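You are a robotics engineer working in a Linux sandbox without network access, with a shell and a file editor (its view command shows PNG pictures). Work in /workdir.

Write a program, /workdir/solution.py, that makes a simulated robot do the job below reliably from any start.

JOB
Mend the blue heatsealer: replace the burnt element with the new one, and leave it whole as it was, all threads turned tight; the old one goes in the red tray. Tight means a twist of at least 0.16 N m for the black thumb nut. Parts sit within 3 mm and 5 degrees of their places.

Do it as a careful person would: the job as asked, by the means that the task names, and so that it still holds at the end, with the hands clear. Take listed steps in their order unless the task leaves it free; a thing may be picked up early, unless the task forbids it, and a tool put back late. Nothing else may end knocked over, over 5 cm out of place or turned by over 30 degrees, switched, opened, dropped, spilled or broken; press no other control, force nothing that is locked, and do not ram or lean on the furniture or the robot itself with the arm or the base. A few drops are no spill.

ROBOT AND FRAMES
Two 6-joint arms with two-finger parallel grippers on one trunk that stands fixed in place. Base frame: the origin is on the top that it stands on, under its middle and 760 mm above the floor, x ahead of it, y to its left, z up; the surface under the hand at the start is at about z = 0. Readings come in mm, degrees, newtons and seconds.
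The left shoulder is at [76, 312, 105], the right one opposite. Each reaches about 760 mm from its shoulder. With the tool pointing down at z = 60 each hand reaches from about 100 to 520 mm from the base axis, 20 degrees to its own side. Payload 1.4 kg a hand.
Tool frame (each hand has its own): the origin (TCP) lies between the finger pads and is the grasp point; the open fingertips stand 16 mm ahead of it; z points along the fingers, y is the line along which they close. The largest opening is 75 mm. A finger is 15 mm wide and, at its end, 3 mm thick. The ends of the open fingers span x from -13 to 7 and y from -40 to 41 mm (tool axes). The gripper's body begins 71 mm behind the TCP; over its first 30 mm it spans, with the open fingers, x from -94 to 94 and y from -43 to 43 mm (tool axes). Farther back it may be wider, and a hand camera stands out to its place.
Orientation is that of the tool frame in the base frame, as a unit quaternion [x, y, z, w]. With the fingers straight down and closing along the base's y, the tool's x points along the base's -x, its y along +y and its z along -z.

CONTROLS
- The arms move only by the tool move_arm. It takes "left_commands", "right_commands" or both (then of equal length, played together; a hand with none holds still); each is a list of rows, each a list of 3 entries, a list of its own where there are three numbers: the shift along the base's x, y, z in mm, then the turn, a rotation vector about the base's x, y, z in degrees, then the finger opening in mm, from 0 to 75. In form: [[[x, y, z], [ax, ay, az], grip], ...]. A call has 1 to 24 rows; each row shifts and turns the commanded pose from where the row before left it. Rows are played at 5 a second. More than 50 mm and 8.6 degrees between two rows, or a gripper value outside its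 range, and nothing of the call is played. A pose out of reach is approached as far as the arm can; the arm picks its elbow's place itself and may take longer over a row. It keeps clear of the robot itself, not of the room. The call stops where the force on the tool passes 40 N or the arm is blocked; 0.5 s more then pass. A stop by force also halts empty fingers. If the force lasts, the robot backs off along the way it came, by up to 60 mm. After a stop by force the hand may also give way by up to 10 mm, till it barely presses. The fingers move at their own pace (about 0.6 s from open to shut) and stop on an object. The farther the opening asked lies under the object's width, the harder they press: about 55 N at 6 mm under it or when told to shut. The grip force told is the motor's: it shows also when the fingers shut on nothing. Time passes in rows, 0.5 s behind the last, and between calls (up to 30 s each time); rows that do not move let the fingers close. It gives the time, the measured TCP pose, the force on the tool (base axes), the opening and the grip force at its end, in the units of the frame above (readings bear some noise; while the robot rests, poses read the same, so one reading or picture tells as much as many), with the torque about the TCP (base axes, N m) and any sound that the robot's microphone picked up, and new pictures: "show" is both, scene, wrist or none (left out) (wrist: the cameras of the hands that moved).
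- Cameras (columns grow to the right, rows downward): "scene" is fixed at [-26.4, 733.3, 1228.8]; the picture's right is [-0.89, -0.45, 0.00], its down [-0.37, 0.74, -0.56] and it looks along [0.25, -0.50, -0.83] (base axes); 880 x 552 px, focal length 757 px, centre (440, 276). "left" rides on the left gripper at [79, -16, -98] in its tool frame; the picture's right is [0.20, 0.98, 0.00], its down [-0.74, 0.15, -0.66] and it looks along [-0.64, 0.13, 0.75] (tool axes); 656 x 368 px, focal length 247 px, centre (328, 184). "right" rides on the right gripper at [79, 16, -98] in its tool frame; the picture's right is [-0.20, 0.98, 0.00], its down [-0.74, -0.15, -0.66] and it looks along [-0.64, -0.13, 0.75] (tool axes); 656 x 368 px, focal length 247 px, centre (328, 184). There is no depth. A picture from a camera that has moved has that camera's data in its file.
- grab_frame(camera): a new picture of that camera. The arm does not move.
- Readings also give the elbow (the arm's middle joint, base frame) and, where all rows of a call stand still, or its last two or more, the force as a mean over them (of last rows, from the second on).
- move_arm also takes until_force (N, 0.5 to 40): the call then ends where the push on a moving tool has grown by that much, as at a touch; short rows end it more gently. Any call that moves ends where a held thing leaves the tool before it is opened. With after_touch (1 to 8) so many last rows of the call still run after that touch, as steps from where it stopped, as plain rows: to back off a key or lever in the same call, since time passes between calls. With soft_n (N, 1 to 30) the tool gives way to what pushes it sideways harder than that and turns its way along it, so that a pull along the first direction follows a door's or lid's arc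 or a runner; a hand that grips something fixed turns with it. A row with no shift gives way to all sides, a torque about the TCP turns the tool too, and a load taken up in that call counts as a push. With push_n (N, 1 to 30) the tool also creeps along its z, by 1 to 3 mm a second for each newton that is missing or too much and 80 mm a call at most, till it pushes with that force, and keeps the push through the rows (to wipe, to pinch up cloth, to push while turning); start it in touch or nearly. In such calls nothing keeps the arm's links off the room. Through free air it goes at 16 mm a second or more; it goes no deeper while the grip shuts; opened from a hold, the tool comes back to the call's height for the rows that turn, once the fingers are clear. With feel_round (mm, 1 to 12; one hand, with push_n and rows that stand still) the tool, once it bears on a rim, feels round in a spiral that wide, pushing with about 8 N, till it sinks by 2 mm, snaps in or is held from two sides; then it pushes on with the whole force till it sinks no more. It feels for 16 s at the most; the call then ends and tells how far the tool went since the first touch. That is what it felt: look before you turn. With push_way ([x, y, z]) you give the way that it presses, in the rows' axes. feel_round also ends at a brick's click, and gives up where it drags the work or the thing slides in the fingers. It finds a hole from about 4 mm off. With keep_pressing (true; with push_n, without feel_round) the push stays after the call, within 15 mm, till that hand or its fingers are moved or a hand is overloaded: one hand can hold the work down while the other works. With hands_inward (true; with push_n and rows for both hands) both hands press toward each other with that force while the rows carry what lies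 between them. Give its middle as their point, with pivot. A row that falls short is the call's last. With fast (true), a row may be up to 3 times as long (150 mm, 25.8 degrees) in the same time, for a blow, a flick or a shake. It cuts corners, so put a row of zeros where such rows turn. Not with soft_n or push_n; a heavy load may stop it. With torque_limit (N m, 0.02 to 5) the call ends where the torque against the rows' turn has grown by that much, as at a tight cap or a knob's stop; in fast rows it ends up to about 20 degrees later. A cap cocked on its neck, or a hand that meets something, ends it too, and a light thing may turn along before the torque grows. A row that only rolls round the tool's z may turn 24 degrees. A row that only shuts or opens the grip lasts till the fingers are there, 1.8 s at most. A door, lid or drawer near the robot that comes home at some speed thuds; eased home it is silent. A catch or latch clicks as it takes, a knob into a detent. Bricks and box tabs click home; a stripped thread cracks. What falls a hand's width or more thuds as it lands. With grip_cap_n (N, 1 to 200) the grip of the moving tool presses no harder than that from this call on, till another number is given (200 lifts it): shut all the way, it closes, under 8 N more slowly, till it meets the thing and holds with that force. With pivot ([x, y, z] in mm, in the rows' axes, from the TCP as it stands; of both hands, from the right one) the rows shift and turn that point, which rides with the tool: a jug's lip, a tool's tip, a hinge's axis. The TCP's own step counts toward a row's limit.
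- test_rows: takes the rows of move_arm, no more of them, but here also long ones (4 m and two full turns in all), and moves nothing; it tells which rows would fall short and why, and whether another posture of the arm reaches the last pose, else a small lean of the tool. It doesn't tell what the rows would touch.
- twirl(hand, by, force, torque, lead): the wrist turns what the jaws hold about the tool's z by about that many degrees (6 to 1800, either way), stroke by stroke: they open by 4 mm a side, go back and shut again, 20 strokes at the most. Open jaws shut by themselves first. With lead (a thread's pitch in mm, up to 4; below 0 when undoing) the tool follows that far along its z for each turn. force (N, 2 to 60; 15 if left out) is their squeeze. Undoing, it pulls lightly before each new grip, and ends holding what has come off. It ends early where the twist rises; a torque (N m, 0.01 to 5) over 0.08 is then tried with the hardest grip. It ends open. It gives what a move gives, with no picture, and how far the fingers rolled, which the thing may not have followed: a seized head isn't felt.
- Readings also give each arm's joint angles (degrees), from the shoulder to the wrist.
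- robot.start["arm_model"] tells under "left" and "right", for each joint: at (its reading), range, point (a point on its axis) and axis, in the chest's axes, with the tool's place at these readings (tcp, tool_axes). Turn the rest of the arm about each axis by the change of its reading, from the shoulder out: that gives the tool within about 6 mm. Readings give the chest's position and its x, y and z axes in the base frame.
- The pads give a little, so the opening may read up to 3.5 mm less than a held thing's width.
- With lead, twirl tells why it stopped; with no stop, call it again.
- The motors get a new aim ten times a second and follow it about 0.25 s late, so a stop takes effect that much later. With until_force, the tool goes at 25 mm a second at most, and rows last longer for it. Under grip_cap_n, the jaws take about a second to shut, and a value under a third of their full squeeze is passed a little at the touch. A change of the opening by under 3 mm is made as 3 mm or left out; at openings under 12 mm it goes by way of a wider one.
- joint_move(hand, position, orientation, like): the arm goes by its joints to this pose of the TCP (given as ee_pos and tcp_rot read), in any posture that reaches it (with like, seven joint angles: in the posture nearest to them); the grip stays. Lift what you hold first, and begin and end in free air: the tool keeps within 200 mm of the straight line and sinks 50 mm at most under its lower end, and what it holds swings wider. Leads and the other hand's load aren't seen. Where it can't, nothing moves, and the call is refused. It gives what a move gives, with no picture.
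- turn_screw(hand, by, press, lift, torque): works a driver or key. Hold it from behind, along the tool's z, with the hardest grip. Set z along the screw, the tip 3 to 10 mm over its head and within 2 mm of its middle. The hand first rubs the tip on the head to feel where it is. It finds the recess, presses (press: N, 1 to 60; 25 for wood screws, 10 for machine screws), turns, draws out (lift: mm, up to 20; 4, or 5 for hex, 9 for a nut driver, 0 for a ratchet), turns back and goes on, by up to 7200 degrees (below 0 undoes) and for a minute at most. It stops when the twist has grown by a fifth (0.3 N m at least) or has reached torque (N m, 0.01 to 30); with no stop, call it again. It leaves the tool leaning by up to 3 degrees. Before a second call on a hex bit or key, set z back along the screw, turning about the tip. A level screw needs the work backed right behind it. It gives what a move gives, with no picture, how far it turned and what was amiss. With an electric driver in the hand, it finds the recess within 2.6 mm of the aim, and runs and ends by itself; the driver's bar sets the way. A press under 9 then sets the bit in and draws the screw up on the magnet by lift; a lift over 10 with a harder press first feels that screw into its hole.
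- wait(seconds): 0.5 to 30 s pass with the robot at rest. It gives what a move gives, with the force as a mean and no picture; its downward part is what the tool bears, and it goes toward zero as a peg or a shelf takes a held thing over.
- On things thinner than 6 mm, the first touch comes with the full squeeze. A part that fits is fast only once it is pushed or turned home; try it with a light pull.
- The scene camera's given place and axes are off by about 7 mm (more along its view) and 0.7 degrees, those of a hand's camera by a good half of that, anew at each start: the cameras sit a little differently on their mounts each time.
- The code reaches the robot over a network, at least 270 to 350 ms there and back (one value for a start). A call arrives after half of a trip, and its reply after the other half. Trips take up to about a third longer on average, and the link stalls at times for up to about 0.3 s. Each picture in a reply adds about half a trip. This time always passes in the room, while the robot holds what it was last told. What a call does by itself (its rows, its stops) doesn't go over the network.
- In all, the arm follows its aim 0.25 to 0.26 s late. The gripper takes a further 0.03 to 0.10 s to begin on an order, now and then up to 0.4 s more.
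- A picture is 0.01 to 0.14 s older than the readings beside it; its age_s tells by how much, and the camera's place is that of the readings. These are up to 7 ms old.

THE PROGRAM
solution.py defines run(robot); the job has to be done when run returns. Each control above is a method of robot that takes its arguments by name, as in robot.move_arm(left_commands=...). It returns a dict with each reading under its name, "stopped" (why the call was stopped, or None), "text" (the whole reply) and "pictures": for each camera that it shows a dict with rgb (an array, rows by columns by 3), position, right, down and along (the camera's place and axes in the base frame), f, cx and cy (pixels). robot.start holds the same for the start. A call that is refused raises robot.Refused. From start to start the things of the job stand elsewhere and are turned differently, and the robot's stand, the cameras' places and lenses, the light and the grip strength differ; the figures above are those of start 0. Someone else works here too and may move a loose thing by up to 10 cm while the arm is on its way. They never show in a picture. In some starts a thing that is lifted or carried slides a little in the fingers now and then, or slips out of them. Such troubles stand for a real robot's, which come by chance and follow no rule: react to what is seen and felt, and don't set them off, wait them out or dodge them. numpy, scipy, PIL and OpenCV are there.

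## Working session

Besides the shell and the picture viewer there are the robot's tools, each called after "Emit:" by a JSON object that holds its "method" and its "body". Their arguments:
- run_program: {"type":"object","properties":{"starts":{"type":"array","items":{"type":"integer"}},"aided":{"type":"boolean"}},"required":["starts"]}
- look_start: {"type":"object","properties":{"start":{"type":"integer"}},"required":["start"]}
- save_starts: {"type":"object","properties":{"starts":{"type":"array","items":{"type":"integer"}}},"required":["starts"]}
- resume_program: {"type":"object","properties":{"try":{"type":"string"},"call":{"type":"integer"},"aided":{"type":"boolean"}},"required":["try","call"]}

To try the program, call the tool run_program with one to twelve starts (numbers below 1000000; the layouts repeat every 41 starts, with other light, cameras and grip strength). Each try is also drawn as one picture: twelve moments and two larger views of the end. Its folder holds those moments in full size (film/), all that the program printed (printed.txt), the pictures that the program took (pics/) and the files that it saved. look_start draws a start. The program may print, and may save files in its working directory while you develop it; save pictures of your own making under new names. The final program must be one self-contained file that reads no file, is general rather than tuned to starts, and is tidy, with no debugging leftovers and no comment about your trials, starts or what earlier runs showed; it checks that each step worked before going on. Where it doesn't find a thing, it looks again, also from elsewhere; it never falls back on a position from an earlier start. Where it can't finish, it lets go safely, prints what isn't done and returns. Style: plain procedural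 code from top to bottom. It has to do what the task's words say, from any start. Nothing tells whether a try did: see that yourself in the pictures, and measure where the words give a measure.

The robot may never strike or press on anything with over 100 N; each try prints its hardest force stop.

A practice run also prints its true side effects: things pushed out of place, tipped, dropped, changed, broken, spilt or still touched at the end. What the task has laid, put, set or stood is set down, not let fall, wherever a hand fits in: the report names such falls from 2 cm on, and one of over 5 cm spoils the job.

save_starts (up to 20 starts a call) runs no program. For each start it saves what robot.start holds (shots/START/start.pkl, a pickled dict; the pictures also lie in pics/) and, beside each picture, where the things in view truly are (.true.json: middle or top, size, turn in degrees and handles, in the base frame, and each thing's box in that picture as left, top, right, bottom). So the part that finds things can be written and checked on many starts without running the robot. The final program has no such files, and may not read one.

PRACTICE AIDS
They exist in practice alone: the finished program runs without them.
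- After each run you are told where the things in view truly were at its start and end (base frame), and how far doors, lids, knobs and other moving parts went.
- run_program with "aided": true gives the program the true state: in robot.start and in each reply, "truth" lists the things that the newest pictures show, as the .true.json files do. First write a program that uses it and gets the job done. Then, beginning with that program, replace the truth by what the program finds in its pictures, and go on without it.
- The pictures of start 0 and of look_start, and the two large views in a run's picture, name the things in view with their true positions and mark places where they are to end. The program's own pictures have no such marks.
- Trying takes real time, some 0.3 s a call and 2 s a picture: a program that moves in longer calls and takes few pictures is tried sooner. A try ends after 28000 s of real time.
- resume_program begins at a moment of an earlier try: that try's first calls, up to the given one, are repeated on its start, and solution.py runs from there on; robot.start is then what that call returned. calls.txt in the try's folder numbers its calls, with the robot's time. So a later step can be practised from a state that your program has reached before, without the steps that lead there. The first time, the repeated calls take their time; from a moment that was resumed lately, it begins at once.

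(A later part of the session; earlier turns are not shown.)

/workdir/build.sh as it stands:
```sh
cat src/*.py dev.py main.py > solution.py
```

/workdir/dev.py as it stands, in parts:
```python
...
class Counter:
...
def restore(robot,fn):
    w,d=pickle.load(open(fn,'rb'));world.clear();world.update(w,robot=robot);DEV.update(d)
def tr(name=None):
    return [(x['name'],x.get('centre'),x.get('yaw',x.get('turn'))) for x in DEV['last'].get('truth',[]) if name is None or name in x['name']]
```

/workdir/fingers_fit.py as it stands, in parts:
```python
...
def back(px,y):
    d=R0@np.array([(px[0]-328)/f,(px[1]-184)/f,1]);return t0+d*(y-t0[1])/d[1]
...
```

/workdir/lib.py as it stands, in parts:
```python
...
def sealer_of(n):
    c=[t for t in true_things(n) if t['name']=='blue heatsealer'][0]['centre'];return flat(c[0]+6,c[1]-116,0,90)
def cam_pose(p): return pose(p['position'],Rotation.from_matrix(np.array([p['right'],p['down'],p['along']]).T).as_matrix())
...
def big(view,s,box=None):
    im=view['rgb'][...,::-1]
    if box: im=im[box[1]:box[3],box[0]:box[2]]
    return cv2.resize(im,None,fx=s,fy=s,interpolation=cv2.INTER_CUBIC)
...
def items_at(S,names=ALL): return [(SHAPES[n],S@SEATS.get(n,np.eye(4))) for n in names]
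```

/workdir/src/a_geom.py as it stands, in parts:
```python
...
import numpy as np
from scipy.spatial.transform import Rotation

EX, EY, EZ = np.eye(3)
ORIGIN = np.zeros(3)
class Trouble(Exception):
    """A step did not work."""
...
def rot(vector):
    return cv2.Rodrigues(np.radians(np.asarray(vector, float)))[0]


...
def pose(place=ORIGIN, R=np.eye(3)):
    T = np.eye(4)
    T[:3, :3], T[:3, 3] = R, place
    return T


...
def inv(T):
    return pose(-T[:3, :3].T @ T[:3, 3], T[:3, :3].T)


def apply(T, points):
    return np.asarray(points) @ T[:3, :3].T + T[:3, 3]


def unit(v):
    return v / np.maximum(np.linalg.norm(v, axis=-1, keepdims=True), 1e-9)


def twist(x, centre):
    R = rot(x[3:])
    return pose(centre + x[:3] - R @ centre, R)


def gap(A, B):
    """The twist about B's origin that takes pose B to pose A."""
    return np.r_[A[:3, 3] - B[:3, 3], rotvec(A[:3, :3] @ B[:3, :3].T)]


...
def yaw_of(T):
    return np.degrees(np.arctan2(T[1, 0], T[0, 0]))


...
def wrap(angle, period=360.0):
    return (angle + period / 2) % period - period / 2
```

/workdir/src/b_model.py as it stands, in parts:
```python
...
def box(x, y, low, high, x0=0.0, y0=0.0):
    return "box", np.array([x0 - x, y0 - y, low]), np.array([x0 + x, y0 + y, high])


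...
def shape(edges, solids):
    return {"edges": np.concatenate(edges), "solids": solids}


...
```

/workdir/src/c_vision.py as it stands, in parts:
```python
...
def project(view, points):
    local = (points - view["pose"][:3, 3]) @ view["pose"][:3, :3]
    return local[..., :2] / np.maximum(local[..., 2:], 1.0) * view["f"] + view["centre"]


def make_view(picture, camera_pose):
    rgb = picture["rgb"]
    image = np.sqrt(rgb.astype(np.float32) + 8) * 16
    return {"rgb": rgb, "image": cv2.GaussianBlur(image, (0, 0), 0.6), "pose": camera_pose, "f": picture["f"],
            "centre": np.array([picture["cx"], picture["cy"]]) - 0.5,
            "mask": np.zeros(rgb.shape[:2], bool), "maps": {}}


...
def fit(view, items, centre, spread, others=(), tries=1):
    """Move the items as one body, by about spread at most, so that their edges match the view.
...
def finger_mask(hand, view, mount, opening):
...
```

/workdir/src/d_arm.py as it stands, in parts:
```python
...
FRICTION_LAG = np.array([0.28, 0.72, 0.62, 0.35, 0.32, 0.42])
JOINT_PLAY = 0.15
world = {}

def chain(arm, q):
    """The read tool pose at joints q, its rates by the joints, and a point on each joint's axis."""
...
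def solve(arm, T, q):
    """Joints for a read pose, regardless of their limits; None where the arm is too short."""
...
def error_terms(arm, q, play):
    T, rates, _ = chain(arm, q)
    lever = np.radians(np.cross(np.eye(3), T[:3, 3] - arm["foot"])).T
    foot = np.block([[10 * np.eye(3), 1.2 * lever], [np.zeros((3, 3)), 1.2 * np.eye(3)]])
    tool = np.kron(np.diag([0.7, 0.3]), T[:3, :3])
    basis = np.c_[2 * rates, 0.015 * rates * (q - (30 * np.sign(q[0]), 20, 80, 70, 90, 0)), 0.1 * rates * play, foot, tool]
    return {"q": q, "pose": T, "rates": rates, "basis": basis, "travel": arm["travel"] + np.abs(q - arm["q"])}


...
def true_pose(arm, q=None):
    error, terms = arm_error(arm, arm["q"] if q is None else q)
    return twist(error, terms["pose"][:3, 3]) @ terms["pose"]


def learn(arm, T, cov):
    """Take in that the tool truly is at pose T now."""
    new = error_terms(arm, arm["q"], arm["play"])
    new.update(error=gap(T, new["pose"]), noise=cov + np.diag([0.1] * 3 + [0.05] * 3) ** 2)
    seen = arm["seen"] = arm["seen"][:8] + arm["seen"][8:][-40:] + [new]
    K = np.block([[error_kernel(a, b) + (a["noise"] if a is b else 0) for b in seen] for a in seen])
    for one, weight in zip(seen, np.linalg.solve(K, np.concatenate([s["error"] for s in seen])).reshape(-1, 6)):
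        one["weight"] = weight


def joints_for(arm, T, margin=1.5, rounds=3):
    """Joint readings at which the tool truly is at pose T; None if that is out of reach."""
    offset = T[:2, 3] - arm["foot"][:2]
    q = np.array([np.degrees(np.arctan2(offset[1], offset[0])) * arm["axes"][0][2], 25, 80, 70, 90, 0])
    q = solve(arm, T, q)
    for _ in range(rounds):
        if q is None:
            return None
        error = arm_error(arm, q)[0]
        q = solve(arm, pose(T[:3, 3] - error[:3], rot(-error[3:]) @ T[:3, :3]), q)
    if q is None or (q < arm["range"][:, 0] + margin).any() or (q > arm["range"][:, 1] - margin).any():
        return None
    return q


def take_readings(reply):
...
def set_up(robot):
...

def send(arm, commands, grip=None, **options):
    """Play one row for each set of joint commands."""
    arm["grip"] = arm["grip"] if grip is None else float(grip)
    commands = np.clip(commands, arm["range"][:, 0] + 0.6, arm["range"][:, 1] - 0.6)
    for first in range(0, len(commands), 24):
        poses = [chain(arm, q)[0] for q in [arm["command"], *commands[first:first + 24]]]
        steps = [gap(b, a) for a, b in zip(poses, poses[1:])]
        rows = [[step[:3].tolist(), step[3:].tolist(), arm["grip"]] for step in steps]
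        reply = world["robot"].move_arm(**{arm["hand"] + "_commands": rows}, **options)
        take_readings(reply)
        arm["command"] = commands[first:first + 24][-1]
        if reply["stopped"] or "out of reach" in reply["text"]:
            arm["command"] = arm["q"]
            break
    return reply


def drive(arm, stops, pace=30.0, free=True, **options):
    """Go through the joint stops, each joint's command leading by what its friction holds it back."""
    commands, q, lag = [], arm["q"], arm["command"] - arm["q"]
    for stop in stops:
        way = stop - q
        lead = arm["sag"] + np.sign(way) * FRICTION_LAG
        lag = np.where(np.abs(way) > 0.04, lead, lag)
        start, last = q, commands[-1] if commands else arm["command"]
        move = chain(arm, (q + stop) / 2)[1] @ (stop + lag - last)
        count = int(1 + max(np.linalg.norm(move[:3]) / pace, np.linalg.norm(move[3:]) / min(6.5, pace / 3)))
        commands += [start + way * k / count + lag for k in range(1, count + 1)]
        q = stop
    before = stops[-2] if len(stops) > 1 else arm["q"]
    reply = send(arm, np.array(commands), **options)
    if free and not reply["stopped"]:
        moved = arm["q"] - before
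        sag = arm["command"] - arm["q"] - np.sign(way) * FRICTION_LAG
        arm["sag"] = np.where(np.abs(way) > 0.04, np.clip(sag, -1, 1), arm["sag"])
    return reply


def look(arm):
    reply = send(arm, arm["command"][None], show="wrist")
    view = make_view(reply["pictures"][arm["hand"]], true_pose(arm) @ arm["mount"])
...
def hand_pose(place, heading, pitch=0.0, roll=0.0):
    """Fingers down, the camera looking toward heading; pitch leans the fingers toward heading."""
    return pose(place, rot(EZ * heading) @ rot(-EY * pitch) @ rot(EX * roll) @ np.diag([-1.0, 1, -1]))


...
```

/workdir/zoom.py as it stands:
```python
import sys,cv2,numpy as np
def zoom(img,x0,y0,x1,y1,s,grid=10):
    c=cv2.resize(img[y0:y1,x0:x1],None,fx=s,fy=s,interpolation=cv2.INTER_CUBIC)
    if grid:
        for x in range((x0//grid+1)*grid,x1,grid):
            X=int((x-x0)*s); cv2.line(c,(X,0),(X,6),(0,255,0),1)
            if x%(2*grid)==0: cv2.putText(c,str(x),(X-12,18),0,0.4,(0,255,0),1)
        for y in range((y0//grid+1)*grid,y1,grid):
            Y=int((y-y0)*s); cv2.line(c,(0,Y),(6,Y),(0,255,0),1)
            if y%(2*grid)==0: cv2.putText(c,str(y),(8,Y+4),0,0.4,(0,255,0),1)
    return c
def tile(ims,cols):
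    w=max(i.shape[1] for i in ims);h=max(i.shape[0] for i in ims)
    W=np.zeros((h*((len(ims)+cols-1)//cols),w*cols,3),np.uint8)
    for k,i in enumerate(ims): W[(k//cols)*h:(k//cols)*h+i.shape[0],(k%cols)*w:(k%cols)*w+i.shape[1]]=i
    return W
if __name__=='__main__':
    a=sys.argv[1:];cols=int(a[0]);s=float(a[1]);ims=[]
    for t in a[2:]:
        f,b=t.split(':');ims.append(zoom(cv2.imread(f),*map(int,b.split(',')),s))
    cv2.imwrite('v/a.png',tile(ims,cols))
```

View /workdir/v/a.png

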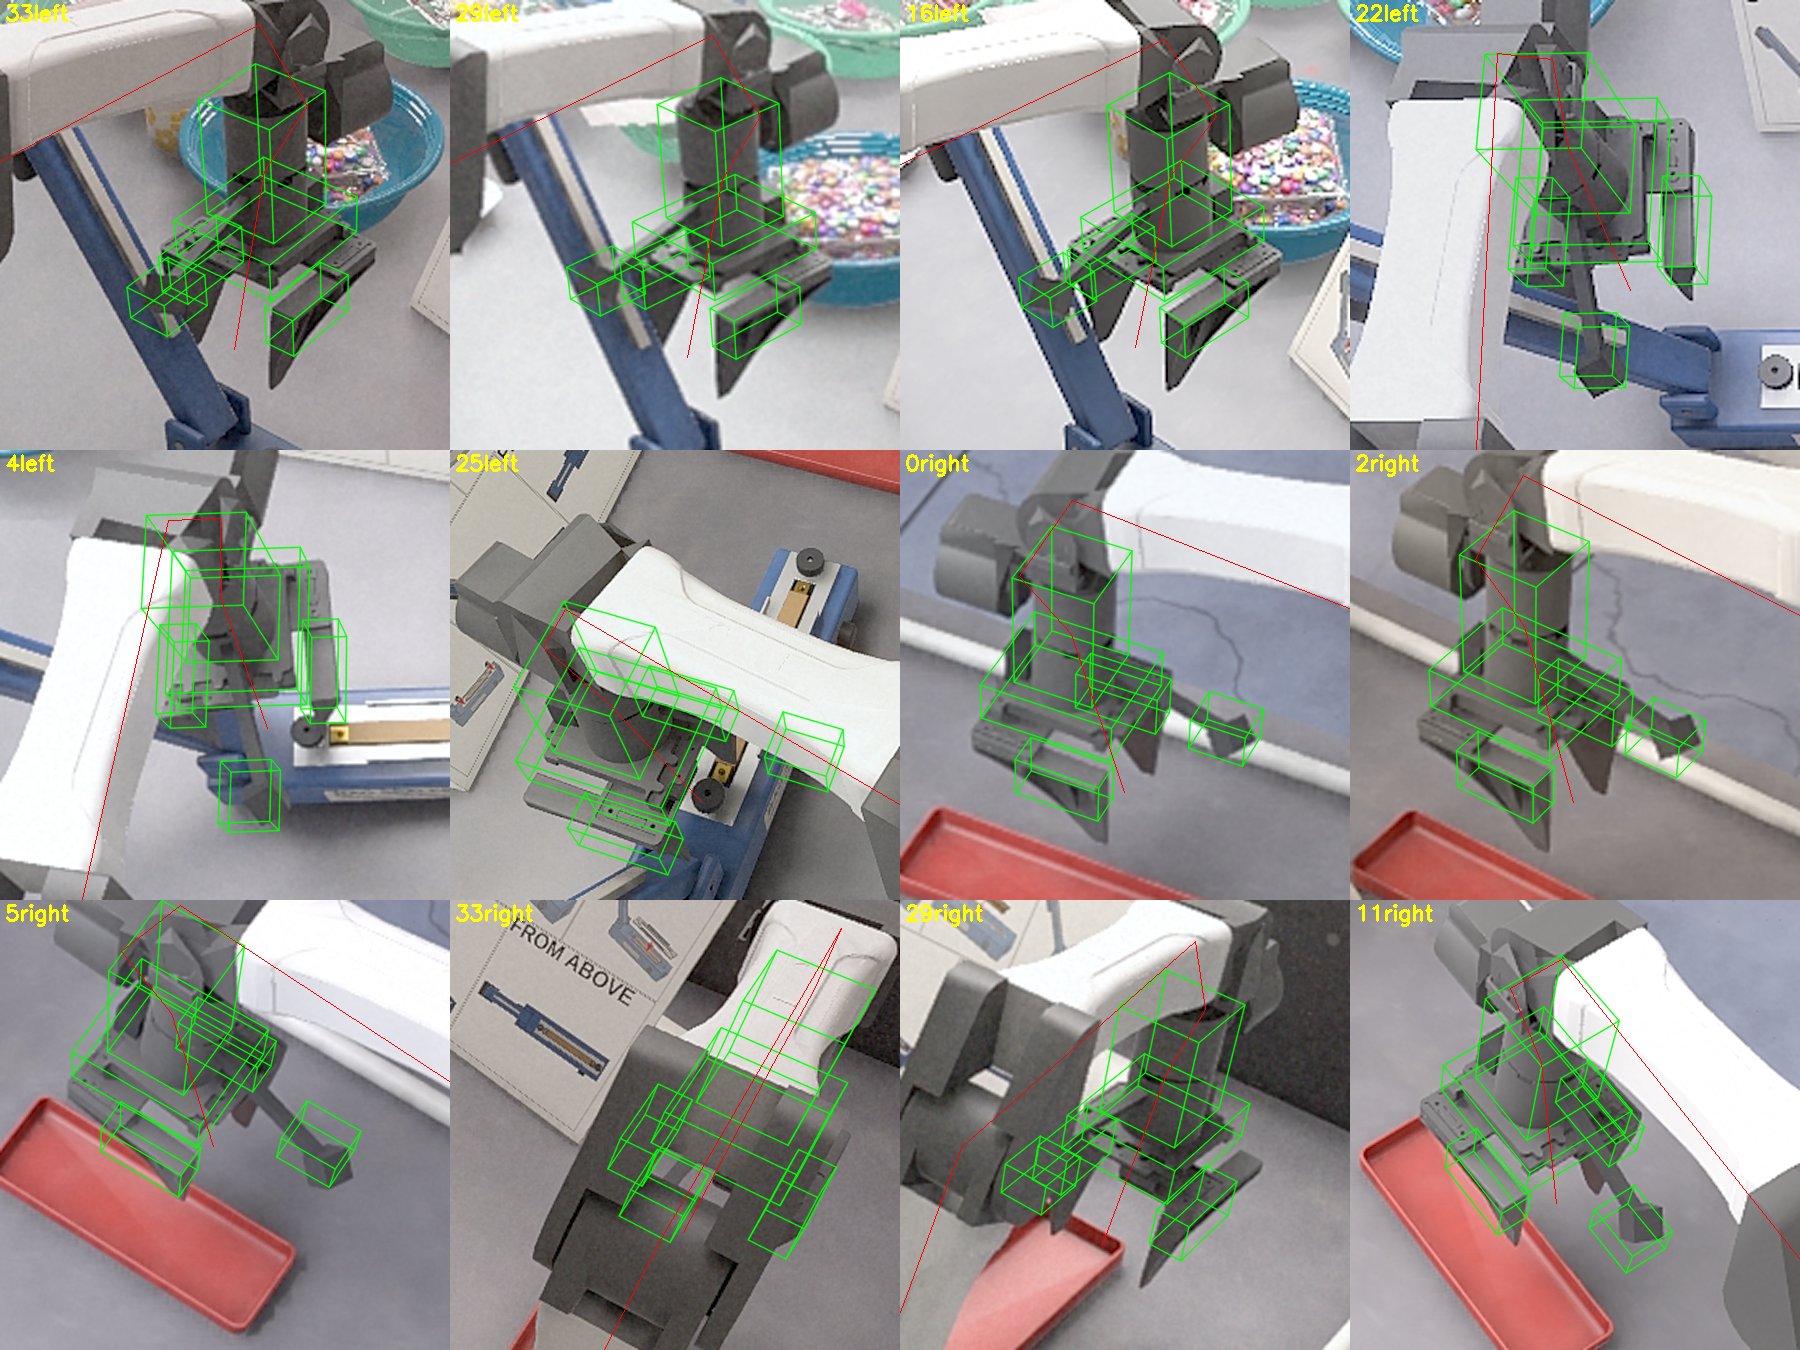

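```bash
cd /workdir && cat > main.py <<'EOF'
def run(robot):
    robot=Counter(robot);restore(robot,'/workdir/runs/007_start8/ck_b.pkl');arm=world['arms']['right'];S=world['poses']['sealer']
    def at(h,z=86.5): return S@hand_pose((-114,0,z),h)
    send(arm,[arm['command']]*1,10)
    print(arm['opening'],arm['squeeze'])
    for k in range(1,26):
        h=-60-2.5*k
        q=joints_for(arm,at(h));r=send(arm,[q,q,q],show='wrist' if k%3==0 else 'none')
        print(k,'cmd',-2.5*k,'got %.1f'%(wrap(yaw_of(true_pose(arm))-yaw_of(at(-60)))),arm['torque'],r.get('right_mean force'),[t[2] for t in tr('nut') if t[1][1]<-100] if k%3==0 else '',[ (a,r[a]) for a in r if 'sound' in a or 'hear' in a], r['text'].split('chest axes')[1][60:])
EOF
sh build.sh
```

```text
(no output)
```

Emit:
{"method": "resume_program", "body": {"try": "007_start8", "call": 151, "aided": true}}

```text
start 8: the program ran to its end; ended at 248 s after 26 calls; force stops 0; side effects: clamp nut is still touched; picture: runs/011_start8/film.png
truly, at the start (base frame, mm): element middle [210.0, -230.0, 18.0], turned -90.0 degrees; brown element cover middle [350.0, -62.0, 65.0], turned -90.0 degrees; clamp frame middle [350.0, -62.0, 68.0], turned -90.0 degrees; black thumb nut middle [350.0, 52.0, 73.0], turned -90.0 degrees; black thumb nut middle [350.0, -176.0, 73.0], turned -90.0 degrees; burnt element middle [350.0, -62.0, 64.0], turned -90.0 degrees; scrap tray top [390.0, -370.0, 4.0], turned 0.0 degrees; red tray middle [390.0, -370.0, 11.0], turned 0.0 degrees; leaflet middle [542.0, -80.0, 133.0], turned -97.0 degrees; blue heatsealer middle [344.0, 54.0, 167.0], turned -90.0 degrees; bead basin middle [726.0, 306.0, 36.0], turned -84.0 degrees; bag of mixed beads middle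 [726.0, 306.0, 20.0], turned 90.0 degrees; bag of mixed beads middle [737.0, 324.0, 55.0], turned 140.0 degrees; cream flask middle [722.0, 472.0, 73.0], turned 90.0 degrees; filled white mailer middle [377.0, 741.0, 23.0], turned 90.0 degrees
truly, at the end (base frame, mm): element middle [210.0, -230.0, 18.0], turned -90.0 degrees; brown element cover middle [350.0, -62.0, 65.0], turned -90.0 degrees; clamp frame middle [350.0, -62.0, 68.0], turned -90.0 degrees; black thumb nut middle [350.0, 52.0, 73.0], turned -90.0 degrees; black thumb nut middle [350.0, -176.0, 73.0], turned -145.0 degrees; burnt element middle [350.0, -62.0, 64.0], turned -90.0 degrees; scrap tray top [390.0, -370.0, 4.0], turned 0.0 degrees; blue heatsealer middle [344.0, 54.0, 167.0], turned -90.0 degrees; leaflet middle [542.0, -80.0, 133.0], turned -97.0 degrees; red tray middle [390.0, -370.0, 11.0], turned 0.0 degrees; bead basin middle [726.0, 306.0, 36.0], turned -84.0 degrees; bag of mixed beads middle [726.0, 306.0, 20.0], turned 90.0 degrees; bag of mixed beads middle [737.0, 324.0, 55.0], turned 140.0 degrees; cream flask middle [722.0, 472.0, 73.0], turned 90.0 degrees; filled white mailer middle [377.0, 741.0, 23.0], turned 90.0 degrees
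24.8 54.3
1 cmd -2.5 got -1.1 [0.08 0.05 0.01] [-0.33, -1.09, -0.02]  [] 
2 cmd -5.0 got -3.3 [0.27 0.17 0.11] [0.67, -1.57, 0.05]  [] 
3 cmd -7.5 got -5.5 [0.3  0.14 0.07] [0.18, -1.49, -0.08] [-95.0] [] 
4 cmd -10.0 got -8.4 [0.16 0.04 0.08] [-0.23, -1.48, -0.27]  [] 
5 cmd -12.5 got -10.5 [0.22 0.   0.1 ] [-0.37, -1.57, -0.04]  [] 
6 cmd -15.0 got -12.9 [ 0.19 -0.01  0.14] [-0.86, -1.76, 0.08] [-103.0] [] 
7 cmd -17.5 got -15.5 [ 0.2  -0.02  0.14] [-0.74, -1.05, -0.12]  [] 
8 cmd -20.0 got -17.8 [ 0.14 -0.07  0.18] [-0.79, -1.44, 0.11]  [] 
9 cmd -22.5 got -20.0 [0.13 0.02 0.19] [-0.76, -1.48, -0.09] [-110.0] [] 
10 cmd -25.0 got -22.5 [ 0.05 -0.07  0.2 ] [-1.58, -1.09, -0.11]  [] 
11 cmd -27.5 got -24.8 [ 0.22 -0.01  0.19] [0.32, -0.71, 0.34]  [] 
12 cmd -30.0 got -27.3 [ 0.06 -0.04  0.22] [0.01, -0.59, 0.37] [-117.0] [] 
13 cmd -32.5 got -29.5 [ 0.29 -0.02  0.23] [0.59, -1.09, 0.57]  [] 
14 cmd -35.0 got -31.9 [ 0.24 -0.03  0.31] [0.72, -1.68, 0.75]  [] 
15 cmd -37.5 got -34.2 [ 0.42 -0.12  0.31] [0.74, -1.64, 1.02] [-123.0] [] 
16 cmd -40.0 got -36.6 [0.25 0.08 0.39] [0.99, -0.74, 0.44]  [] 
17 cmd -42.5 got -39.1 [ 0.52 -0.09  0.28] [1.14, -1.36, 1.45]  [] 
18 cmd -45.0 got -41.3 [ 0.45 -0.05  0.32] [1.17, -1.42, 0.9] [-130.0] [] 
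19 cmd -47.5 got -43.9 [ 0.09 -0.16  0.34] [1.27, -0.24, 1.66]  [] 
20 cmd -50.0 got -45.9 [ 0.19 -0.17  0.42] [-0.79, -1.3, 0.16]  [] 
21 cmd -52.5 got -48.4 [0.09 0.06 0.43] [1.63, -0.6, 1.48] [-137.0] [] 
22 cmd -55.0 got -50.9 [ 0.19 -0.17  0.44] [0.98, -0.7, 0.51]  [] 
23 cmd -57.5 got -52.9 [ 0.33 -0.16  0.47] [-0.57, -1.57, 0.1]  [] 
24 cmd -60.0 got -55.7 [ 0.14 -0.11  0.47] [0.94, -1.07, 1.26] [-143.0] [] 
25 cmd -62.5 got -57.5 [ 0.33 -0.2   0.48] [-0.08, -1.06, 0.11]  []
```

```bash
cd /workdir && cat runs/011_start8/printed.txt
```

```text
24.8 54.3
1 cmd -2.5 got -1.1 [0.08 0.05 0.01] [-0.33, -1.09, -0.02]  [] 
2 cmd -5.0 got -3.3 [0.27 0.17 0.11] [0.67, -1.57, 0.05]  [] 
3 cmd -7.5 got -5.5 [0.3  0.14 0.07] [0.18, -1.49, -0.08] [-95.0] [] 
4 cmd -10.0 got -8.4 [0.16 0.04 0.08] [-0.23, -1.48, -0.27]  [] 
5 cmd -12.5 got -10.5 [0.22 0.   0.1 ] [-0.37, -1.57, -0.04]  [] 
6 cmd -15.0 got -12.9 [ 0.19 -0.01  0.14] [-0.86, -1.76, 0.08] [-103.0] [] 
7 cmd -17.5 got -15.5 [ 0.2  -0.02  0.14] [-0.74, -1.05, -0.12]  [] 
8 cmd -20.0 got -17.8 [ 0.14 -0.07  0.18] [-0.79, -1.44, 0.11]  [] 
9 cmd -22.5 got -20.0 [0.13 0.02 0.19] [-0.76, -1.48, -0.09] [-110.0] [] 
10 cmd -25.0 got -22.5 [ 0.05 -0.07  0.2 ] [-1.58, -1.09, -0.11]  [] 
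11 cmd -27.5 got -24.8 [ 0.22 -0.01  0.19] [0.32, -0.71, 0.34]  [] 
12 cmd -30.0 got -27.3 [ 0.06 -0.04  0.22] [0.01, -0.59, 0.37] [-117.0] [] 
13 cmd -32.5 got -29.5 [ 0.29 -0.02  0.23] [0.59, -1.09, 0.57]  [] 
14 cmd -35.0 got -31.9 [ 0.24 -0.03  0.31] [0.72, -1.68, 0.75]  [] 
15 cmd -37.5 got -34.2 [ 0.42 -0.12  0.31] [0.74, -1.64, 1.02] [-123.0] [] 
16 cmd -40.0 got -36.6 [0.25 0.08 0.39] [0.99, -0.74, 0.44]  [] 
17 cmd -42.5 got -39.1 [ 0.52 -0.09  0.28] [1.14, -1.36, 1.45]  [] 
18 cmd -45.0 got -41.3 [ 0.45 -0.05  0.32] [1.17, -1.42, 0.9] [-130.0] [] 
19 cmd -47.5 got -43.9 [ 0.09 -0.16  0.34] [1.27, -0.24, 1.66]  [] 
20 cmd -50.0 got -45.9 [ 0.19 -0.17  0.42] [-0.79, -1.3, 0.16]  [] 
21 cmd -52.5 got -48.4 [0.09 0.06 0.43] [1.63, -0.6, 1.48] [-137.0] [] 
22 cmd -55.0 got -50.9 [ 0.19 -0.17  0.44] [0.98, -0.7, 0.51]  [] 
23 cmd -57.5 got -52.9 [ 0.33 -0.16  0.47] [-0.57, -1.57, 0.1]  [] 
24 cmd -60.0 got -55.7 [ 0.14 -0.11  0.47] [0.94, -1.07, 1.26] [-143.0] [] 
25 cmd -62.5 got -57.5 [ 0.33 -0.2   0.48] [-0.08, -1.06, 0.11]  [] 
```

```bash
cd /workdir && python - <<'EOF'
import re
s=open('src/d_arm.py').read()
a=s.index('def send(');
s=s[:a]
s=s.replace('''    new.update(error=gap(T, new["pose"]), noise=cov + np.diag([0.1] * 3 + [0.05] * 3) ** 2)''','''    new.update(error=gap(T, new["pose"]), noise=cov + np.diag([0.1] * 3 + [0.05] * 3) ** 2)''')
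s=s.replace('''    lever = np.radians(np.cross(np.eye(3), T[:3, 3] - arm["foot"])).T
    foot = np.block([[10 * np.eye(3), 1.2 * lever], [np.zeros((3, 3)), 1.2 * np.eye(3)]])
    tool = np.kron(np.diag([0.7, 0.3]), T[:3, :3])
    basis = np.c_[2 * rates, 0.015 * rates * (q - (30 * np.sign(q[0]), 20, 80, 70, 90, 0)), 0.1 * rates * play, foot, tool]
''','''    lever = np.radians(np.cross(np.eye(3), T[:3, 3] - arm["foot"])).T
    foot = np.block([[np.eye(3), lever], [np.zeros((3, 3)), np.eye(3)]]) * FOOT_ERROR
    tool = np.kron(np.diag([0.7, 0.3]), T[:3, :3])
    basis = np.c_[JOINT_ERROR * rates, foot, tool, 0.015 * rates * (q - POSTURE), 0.1 * rates * play]
''')
s=s.replace('''JOINT_PLAY = 0.15
''','''JOINT_PLAY, JOINT_ERROR, FOOT_ERROR = 0.15, 2.0, np.array([10, 10, 10, 1.2, 1.2, 1.2])
POSTURE = np.array([25.0, 25, 80, 70, 90, 0])
''')
s=s.replace('''    q = np.array([np.degrees(np.arctan2(offset[1], offset[0])) * arm["axes"][0][2], 25, 80, 70, 90, 0])
    q = solve(arm, T, q)
''','''    bearing = np.degrees(np.arctan2(offset[1], offset[0]))
    roll = wrap(bearing + 180 - yaw_of(T)) * arm["axes"][0][2]
    q = solve(arm, T, np.r_[bearing * arm["axes"][0][2], POSTURE[1:5], roll])
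''')
s+='''def send(arm, commands, grip=None, **options):
    """Play one row for each set of joint commands; grip is one opening or one for each row."""
    grips = np.broadcast_to(arm["grip"] if grip is None else grip, len(commands))
    commands = np.clip(commands, arm["range"][:, 0] + 0.6, arm["range"][:, 1] - 0.6)
    for first in range(0, len(commands), 24):
        poses = [chain(arm, q)[0] for q in [arm["command"], *commands[first:first + 24]]]
        steps = [gap(b, a) for a, b in zip(poses, poses[1:])]
        rows = [[step[:3].tolist(), step[3:].tolist(), float(g)] for step, g in zip(steps, grips[first:])]
        reply = world["robot"].move_arm(**{arm["hand"] + "_commands": rows}, **options)
        take_readings(reply)
        arm.update(command=commands[first + len(rows) - 1], grip=rows[-1][2])
        if reply["stopped"] or "out of reach" in reply["text"]:
            arm["command"] = arm["q"]
            break
    return reply


def lead(arm, stops, last, pace, turn):
    """Commands from last through the joint stops, leading by what friction holds each joint back."""
    commands, lag = [], last - stops[0]
    for start, stop in zip(stops, stops[1:]):
        way = stop - start
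        lag = np.where(np.abs(way) > 0.1, arm["sag"] + np.sign(way) * FRICTION_LAG * np.minimum(0.5 + np.abs(way), 0.9), lag)
        move = chain(arm, (start + stop) / 2)[1] @ (stop + lag - last)
        count = int(1 + max(np.linalg.norm(move[:3]) / pace, np.linalg.norm(move[3:]) / turn))
        commands += list(np.linspace(last, stop + lag, count + 1)[1:])
        last = commands[-1]
    return commands


def drive(arm, stops, pace=35.0, free=True, **options):
    """Go through the joint stops. A move through free air also shows how far the joints sag."""
    stops = [arm["q"], *stops]
    reply = send(arm, lead(arm, stops, arm["command"], pace, min(7.0, pace / 3)), **options)
    if free and not reply["stopped"]:
        moved = np.abs(stops[-1] - stops[-2]) > 1
        arm["sag"] = np.clip(arm["sag"] + 0.25 * moved * np.clip(stops[-1] - arm["q"], -1, 1), -1.5, 1.5)
    return reply


def hand_pose(place, heading, pitch=0.0):
    """Fingers down, the camera looking toward heading; pitch leans the fingers toward heading."""
    return pose(place, rot(EZ * heading) @ rot(-EY * pitch) @ np.diag([-1.0, 1, -1]))


def reach(arm, T):
    q = joints_for(arm, T)
    if q is None:
        raise Trouble("the %s hand cannot reach where it has to" % arm["hand"])
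    return q


def go(arm, *poses, **options):
    return drive(arm, [reach(arm, T) for T in poses], **options)


def settle(arm, T, within=0.5, height=1.0, points=ORIGIN[None], rounds=25):
    """Creep to pose T until the given points of the tool are within so many mm of their places."""
    for _ in range(rounds):
        miss = apply(true_pose(arm), points) - apply(T, points)
        if np.linalg.norm(miss[:, :2], axis=1).max() < within and np.abs(miss[:, 2]).max() < height:
            return True
        way, lag = reach(arm, T) - arm["q"], arm["command"] - arm["q"] - arm["sag"]
        slack = (np.abs(way) > 0.06) & (lag * np.sign(way) < 0.6 * FRICTION_LAG)
        lag = np.where(slack, 0.6 * FRICTION_LAG * np.sign(way), np.clip(lag, -2 * FRICTION_LAG, 2 * FRICTION_LAG))
        send(arm, [arm["q"] + arm["sag"] + lag + 0.7 * np.clip(way, -2, 2)])
    return False


def set_grip(arm, opening):
    return send(arm, [arm["command"]], opening)


def look(arm):
    reply = send(arm, [arm["command"]], show="wrist")
    view = make_view(reply["pictures"][arm["hand"]], true_pose(arm) @ arm["mount"])
    view["mask"] = finger_mask(arm["hand"], view, arm["mount"], arm["opening"])
    return view


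'''
open('src/d_arm.py','w').write(s)
EOF
cat > src/e_plan.py <<'EOF'
# ---------------------------------------------------------------- keeping clear

RAISED_ARM = pose((169.6, 0, 72), rot(-EY * 58))
LEAFLET_SIDE = pose((0, -85, 0), rot(EX * 30))
OBSTACLES = [(np.eye(4), box(161, 41, 0, 80, 28)), (np.eye(4), box(18, 31, 0, 102, 172)),
             (np.eye(4), box(14, 10, 15, 48, -95, 48)), (RAISED_ARM, box(151, 19, -12, 12, 151)),
             (RAISED_ARM, box(93, 6, 0, 23, 179)), (RAISED_ARM, box(45, 26, -31, -12, 272)),
             (LEAFLET_SIDE, box(400, 100, 0, 320, -100, -100))]
FIXTURES = [(np.eye(4), box(2000, 2000, -500, 0)), (np.eye(4), box(120, 55, 0, 1500, -65))]


def hand_balls(hand, opening):
    """Balls (x, y, z, radius) in the tool frame that cover the gripper and its camera."""
    half = opening / 2
    balls = [(x, s * (half + y), z, r) for s in (-1, 1) for x, y, z, r in
             ((0, 2, 9, 7), (-3, 5, -10, 12), (-12, 9, -32, 17), (-36, 10, -46, 17), (-5, 12, -62, 17),
              (-42, 12, -64, 17), (-78, 12, -66, 16))]
    balls += [(x, y, -85, 17) for x in (-80, -44, -8) for y in (-29, 0, 29)]
    balls += [(-44, 0, z, 31) for z in (-115, -145, -175)] + [(25, 8, -100, 10), (55, 13, -103, 10), (86, 17, -106, 19)]
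    return np.array(balls, float) * (1, 1 if hand == "right" else -1, 1, 1)


def arm_balls(arm, Q):
    """Centres and radii of balls that cover the arm, for each row of joints in Q."""
    weights = sum((seen["basis"][:, :12].T @ seen["weight"] for seen in arm["seen"]), np.zeros(12))
    T, links = twist(weights[6:] * FOOT_ERROR, arm["foot"]) @ pose(arm["chest"]), []
    for axis, point, turns in zip(arm["axes"], arm["points"], (Q + JOINT_ERROR * weights[:6] - arm["zero"]).T):
        step = np.tile(np.eye(4), (len(Q), 1, 1))
        step[:, :3, :3] = Rotation.from_rotvec(np.outer(turns, axis), degrees=True).as_matrix()
        step[:, :3, 3] = point - step[:, :3, :3] @ point
        T = T @ step
        links.append(T)
    _, shoulder, elbow, wrist, motor, roll = arm["points"]
    bend = elbow + 60 * rot(arm["axes"][2] * 76 * np.sign(np.cross(wrist - elbow, elbow - shoulder) @ arm["axes"][2])) \
        @ unit(wrist - elbow)
    hand = hand_balls(arm["hand"], arm["opening"])
    covers = ((1, np.linspace(shoulder, elbow, 4)[2:], [36, 50]), (2, np.linspace(bend, wrist, 8), [40] + [33] * 6 + [38]),
              (3, motor + np.outer([0, 35], unit(np.cross(arm["axes"][3], np.cross(motor - roll, arm["axes"][3]))
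                                                 @ np.outer(arm["axes"][4], arm["axes"][4]))), [34, 34]),
              (5, apply(arm["tool"], hand[:, :3]), hand[:, 3]))
    centres = [np.einsum("mij,nj->mni", links[link][:, :3], np.c_[points, np.ones(len(points))]) for link, points, _ in covers]
    return np.concatenate(centres, 1).astype(np.float32), np.concatenate([radii for _, _, radii in covers])


def clearances(arm, Q):
    """For each row of joints, the room between each ball of the arm and the nearest obstacle."""
    centres, radii = arm_balls(arm, Q)
    other = world["arms"]["left" if arm["hand"] == "right" else "right"]
    far, sizes = arm_balls(other, other["q"][None])
    room = (cdist(centres.reshape(-1, 3), far[0]) - sizes).min(1).reshape(len(Q), -1)
    for T, (_, low, high) in FIXTURES + [(world["poses"]["sealer"] @ T, solid) for T, solid in OBSTACLES]:
        beyond = np.abs(apply(inv(T), centres) - (low + high) / 2) - (high - low) / 2
        room = np.minimum(room, np.linalg.norm(np.maximum(beyond, 0), axis=2) + np.minimum(beyond.max(2), 0))
    return room - radii


def path_costs(arm, knots, count):
    """Cost and least room of paths through joint knots: short and roomy is cheap."""
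    share = (np.arange(count)[:, None] + 0.5) / count
    ways = np.diff(knots, axis=1)
    room = clearances(arm, (knots[:, :-1, None] + ways[:, :, None] * share).reshape(-1, 6))
    room = room.reshape(*ways.shape[:2], count, -1)
    lengths = np.linalg.norm(ways * (6, 6, 5, 3, 3, 2), axis=2)
    crowding = np.exp(-np.maximum(room, -30) / 7).sum(3).mean(2)
    return (lengths * (1 + 30 * crowding) + 0.002 * lengths ** 2).sum(1), room.min((1, 2, 3))


def plan(arm, goal):
    """Joint stops that lead to the goal with room to spare."""
    straight = np.linspace(arm["q"], goal, 5)
    ends = clearances(arm, straight[[0, -1]]).min()
    if path_costs(arm, straight[None], 16)[1][0] >= min(ends - 1, 30):
        return [goal]
    rng, found = np.random.default_rng(0), []
    for attempt in range(6):
        best = straight[None]
        for scatter in np.geomspace(18 + 4 * attempt, 1.5, 12):
            knots = best[rng.integers(len(best), size=100)]
            shifts = rng.normal(size=(100, 3, 6)) * 0.6 + rng.normal(size=(100, 1, 6)) * 0.8
            knots[:, 1:-1] += scatter * shifts * (1, 1, 1, 1, 0.5, 2) * (rng.random((100, 1, 6)) < 0.6)
            knots[:, 1:-1] = np.clip(knots[:, 1:-1], arm["range"][:, 0] + 3, arm["range"][:, 1] - 3)
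            knots[:, 1:-1, 4] = np.clip(knots[:, 1:-1, 4], 50, 130)
            knots = np.r_[best, knots]
            best = knots[np.argsort(path_costs(arm, knots, 7)[0])[:6]]
        cost, room = path_costs(arm, best[:1], 40)
        if room[0] >= min(ends - 2, 12):
            found.append((cost[0], best[0]))
            if len(found) == 2 or room[0] >= min(ends - 1, 25):
                break
    if not found:
        raise Trouble("the %s arm finds no free way" % arm["hand"])
    return list(min(found, key=lambda one: one[0])[1][1:])


def travel(arm, T, **options):
    if drive(arm, plan(arm, reach(arm, T)), **options)["stopped"]:
        raise Trouble("the %s arm was stopped on its way" % arm["hand"])


EOF
sed -i 's/^from scipy.spatial.transform import Rotation/from scipy.spatial.distance import cdist\nfrom scipy.spatial.transform import Rotation/' src/a_geom.py
cat > t6.py <<'EOF'
from lib import *
import time
class R: pass
r=R();r.start=start(8);set_up(r)
for h in ('left','right'):
    a=world['arms'][h];print(a['axes'],a['points'],a['zero'],a['range'],a['tool'],sep='\n')
ims=[]
for n,hand in ((33,'left'),(29,'left'),(22,'left'),(8,'left'),(0,'right'),(2,'right')):
    r=R();r.start=start(n);set_up(r);arm=world['arms'][hand]
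    p=r.start['pictures']['scene'];v=make_view(p,cam_pose(p));S=sealer_of(n);world['poses']['sealer']=S
    f=fit(v,items_at(S),v['pose'][:3,3],(7,7,7,.8,.8,.8),tries=3)
    if f['share']>.75: v['pose']=inv(f['move'])@v['pose']
    C,r_=arm_balls(arm,arm['q'][None]);C=C[0]
    u=project(v,C.mean(0)[None]+[-50,0,40])[0];w=min(int(270*v['f']/np.linalg.norm(C.mean(0)-v['pose'][:3,3])),275);s=600/(2*w)
    x0=int(np.clip(u[0]-w,0,v['rgb'].shape[1]-2*w));y0=int(np.clip(u[1]-w,0,max(0,v['rgb'].shape[0]-2*w)))
    im=big(v,s,(x0,y0,x0+2*w,y0+2*w));o=(x0,y0);im=(255*(im/255)**.6).astype(np.uint8)
    for c,rr in zip(C,r_):
        cv2.circle(im,tuple(((project(v,c)+.5-o)*s).astype(int)),int(rr*s*v['f']/((c-v['pose'][:3,3])@v['pose'][:3,2])),(0,255,0),1)
    ims.append(im)
cv2.imwrite('v/a.png',tile(ims,3))
EOF
python t6.py
```

```text
[[ 0.    0.   -1.  ]
 [ 0.    1.    0.  ]
 [ 0.    1.    0.  ]
 [ 0.    1.    0.  ]
 [ 1.   -0.   -0.  ]
 [ 0.    0.01  1.  ]]
[[ 60.  300.  -40.9]
 [ 80.  299.9   0. ]
 [190.2 299.6 239.9]
 [440.3 299.  273. ]
 [479.7 298.9 199. ]
 [440.2 298.8 163.7]]
[ 0.15 24.67 71.56 83.79 89.62  0.55]
[[-148.  173.]
 [ -88.  118.]
 [   2.  175.]
 [ -88.   88.]
 [   2.  178.]
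 [-118.  118.]]
[[ -1.    -0.01  -0.   396.2 ]
 [ -0.01   1.    -0.01 297.6 ]
 [  0.    -0.01  -1.    32.7 ]
 [  0.     0.     0.     1.  ]]
[[ 0.    0.    1.  ]
 [-0.01  1.    0.  ]
 [-0.01  1.    0.  ]
 [-0.01  1.    0.  ]
 [-1.   -0.01  0.01]
 [-0.01  0.01 -1.  ]]
[[  60.  -300.   -40.9]
 [  80.  -299.8    0. ]
 [ 193.7 -298.9  238.3]
 [ 445.1 -296.9  258.7]
 [ 483.5 -296.6  184.1]
 [ 443.5 -296.6  149.4]]
[ 0.46 25.51 73.62 81.7  89.57  0.63]
[[-148.  173.]
 [ -88.  118.]
 [   2.  175.]
 [ -88.   88.]
 [   2.  178.]
 [-118.  118.]]
[[  -1.      0.     -0.01  397.6 ]
 [   0.      1.      0.01 -295.6 ]
 [   0.01    0.01   -1.     19.  ]
 [   0.      0.      0.      1.  ]]
```

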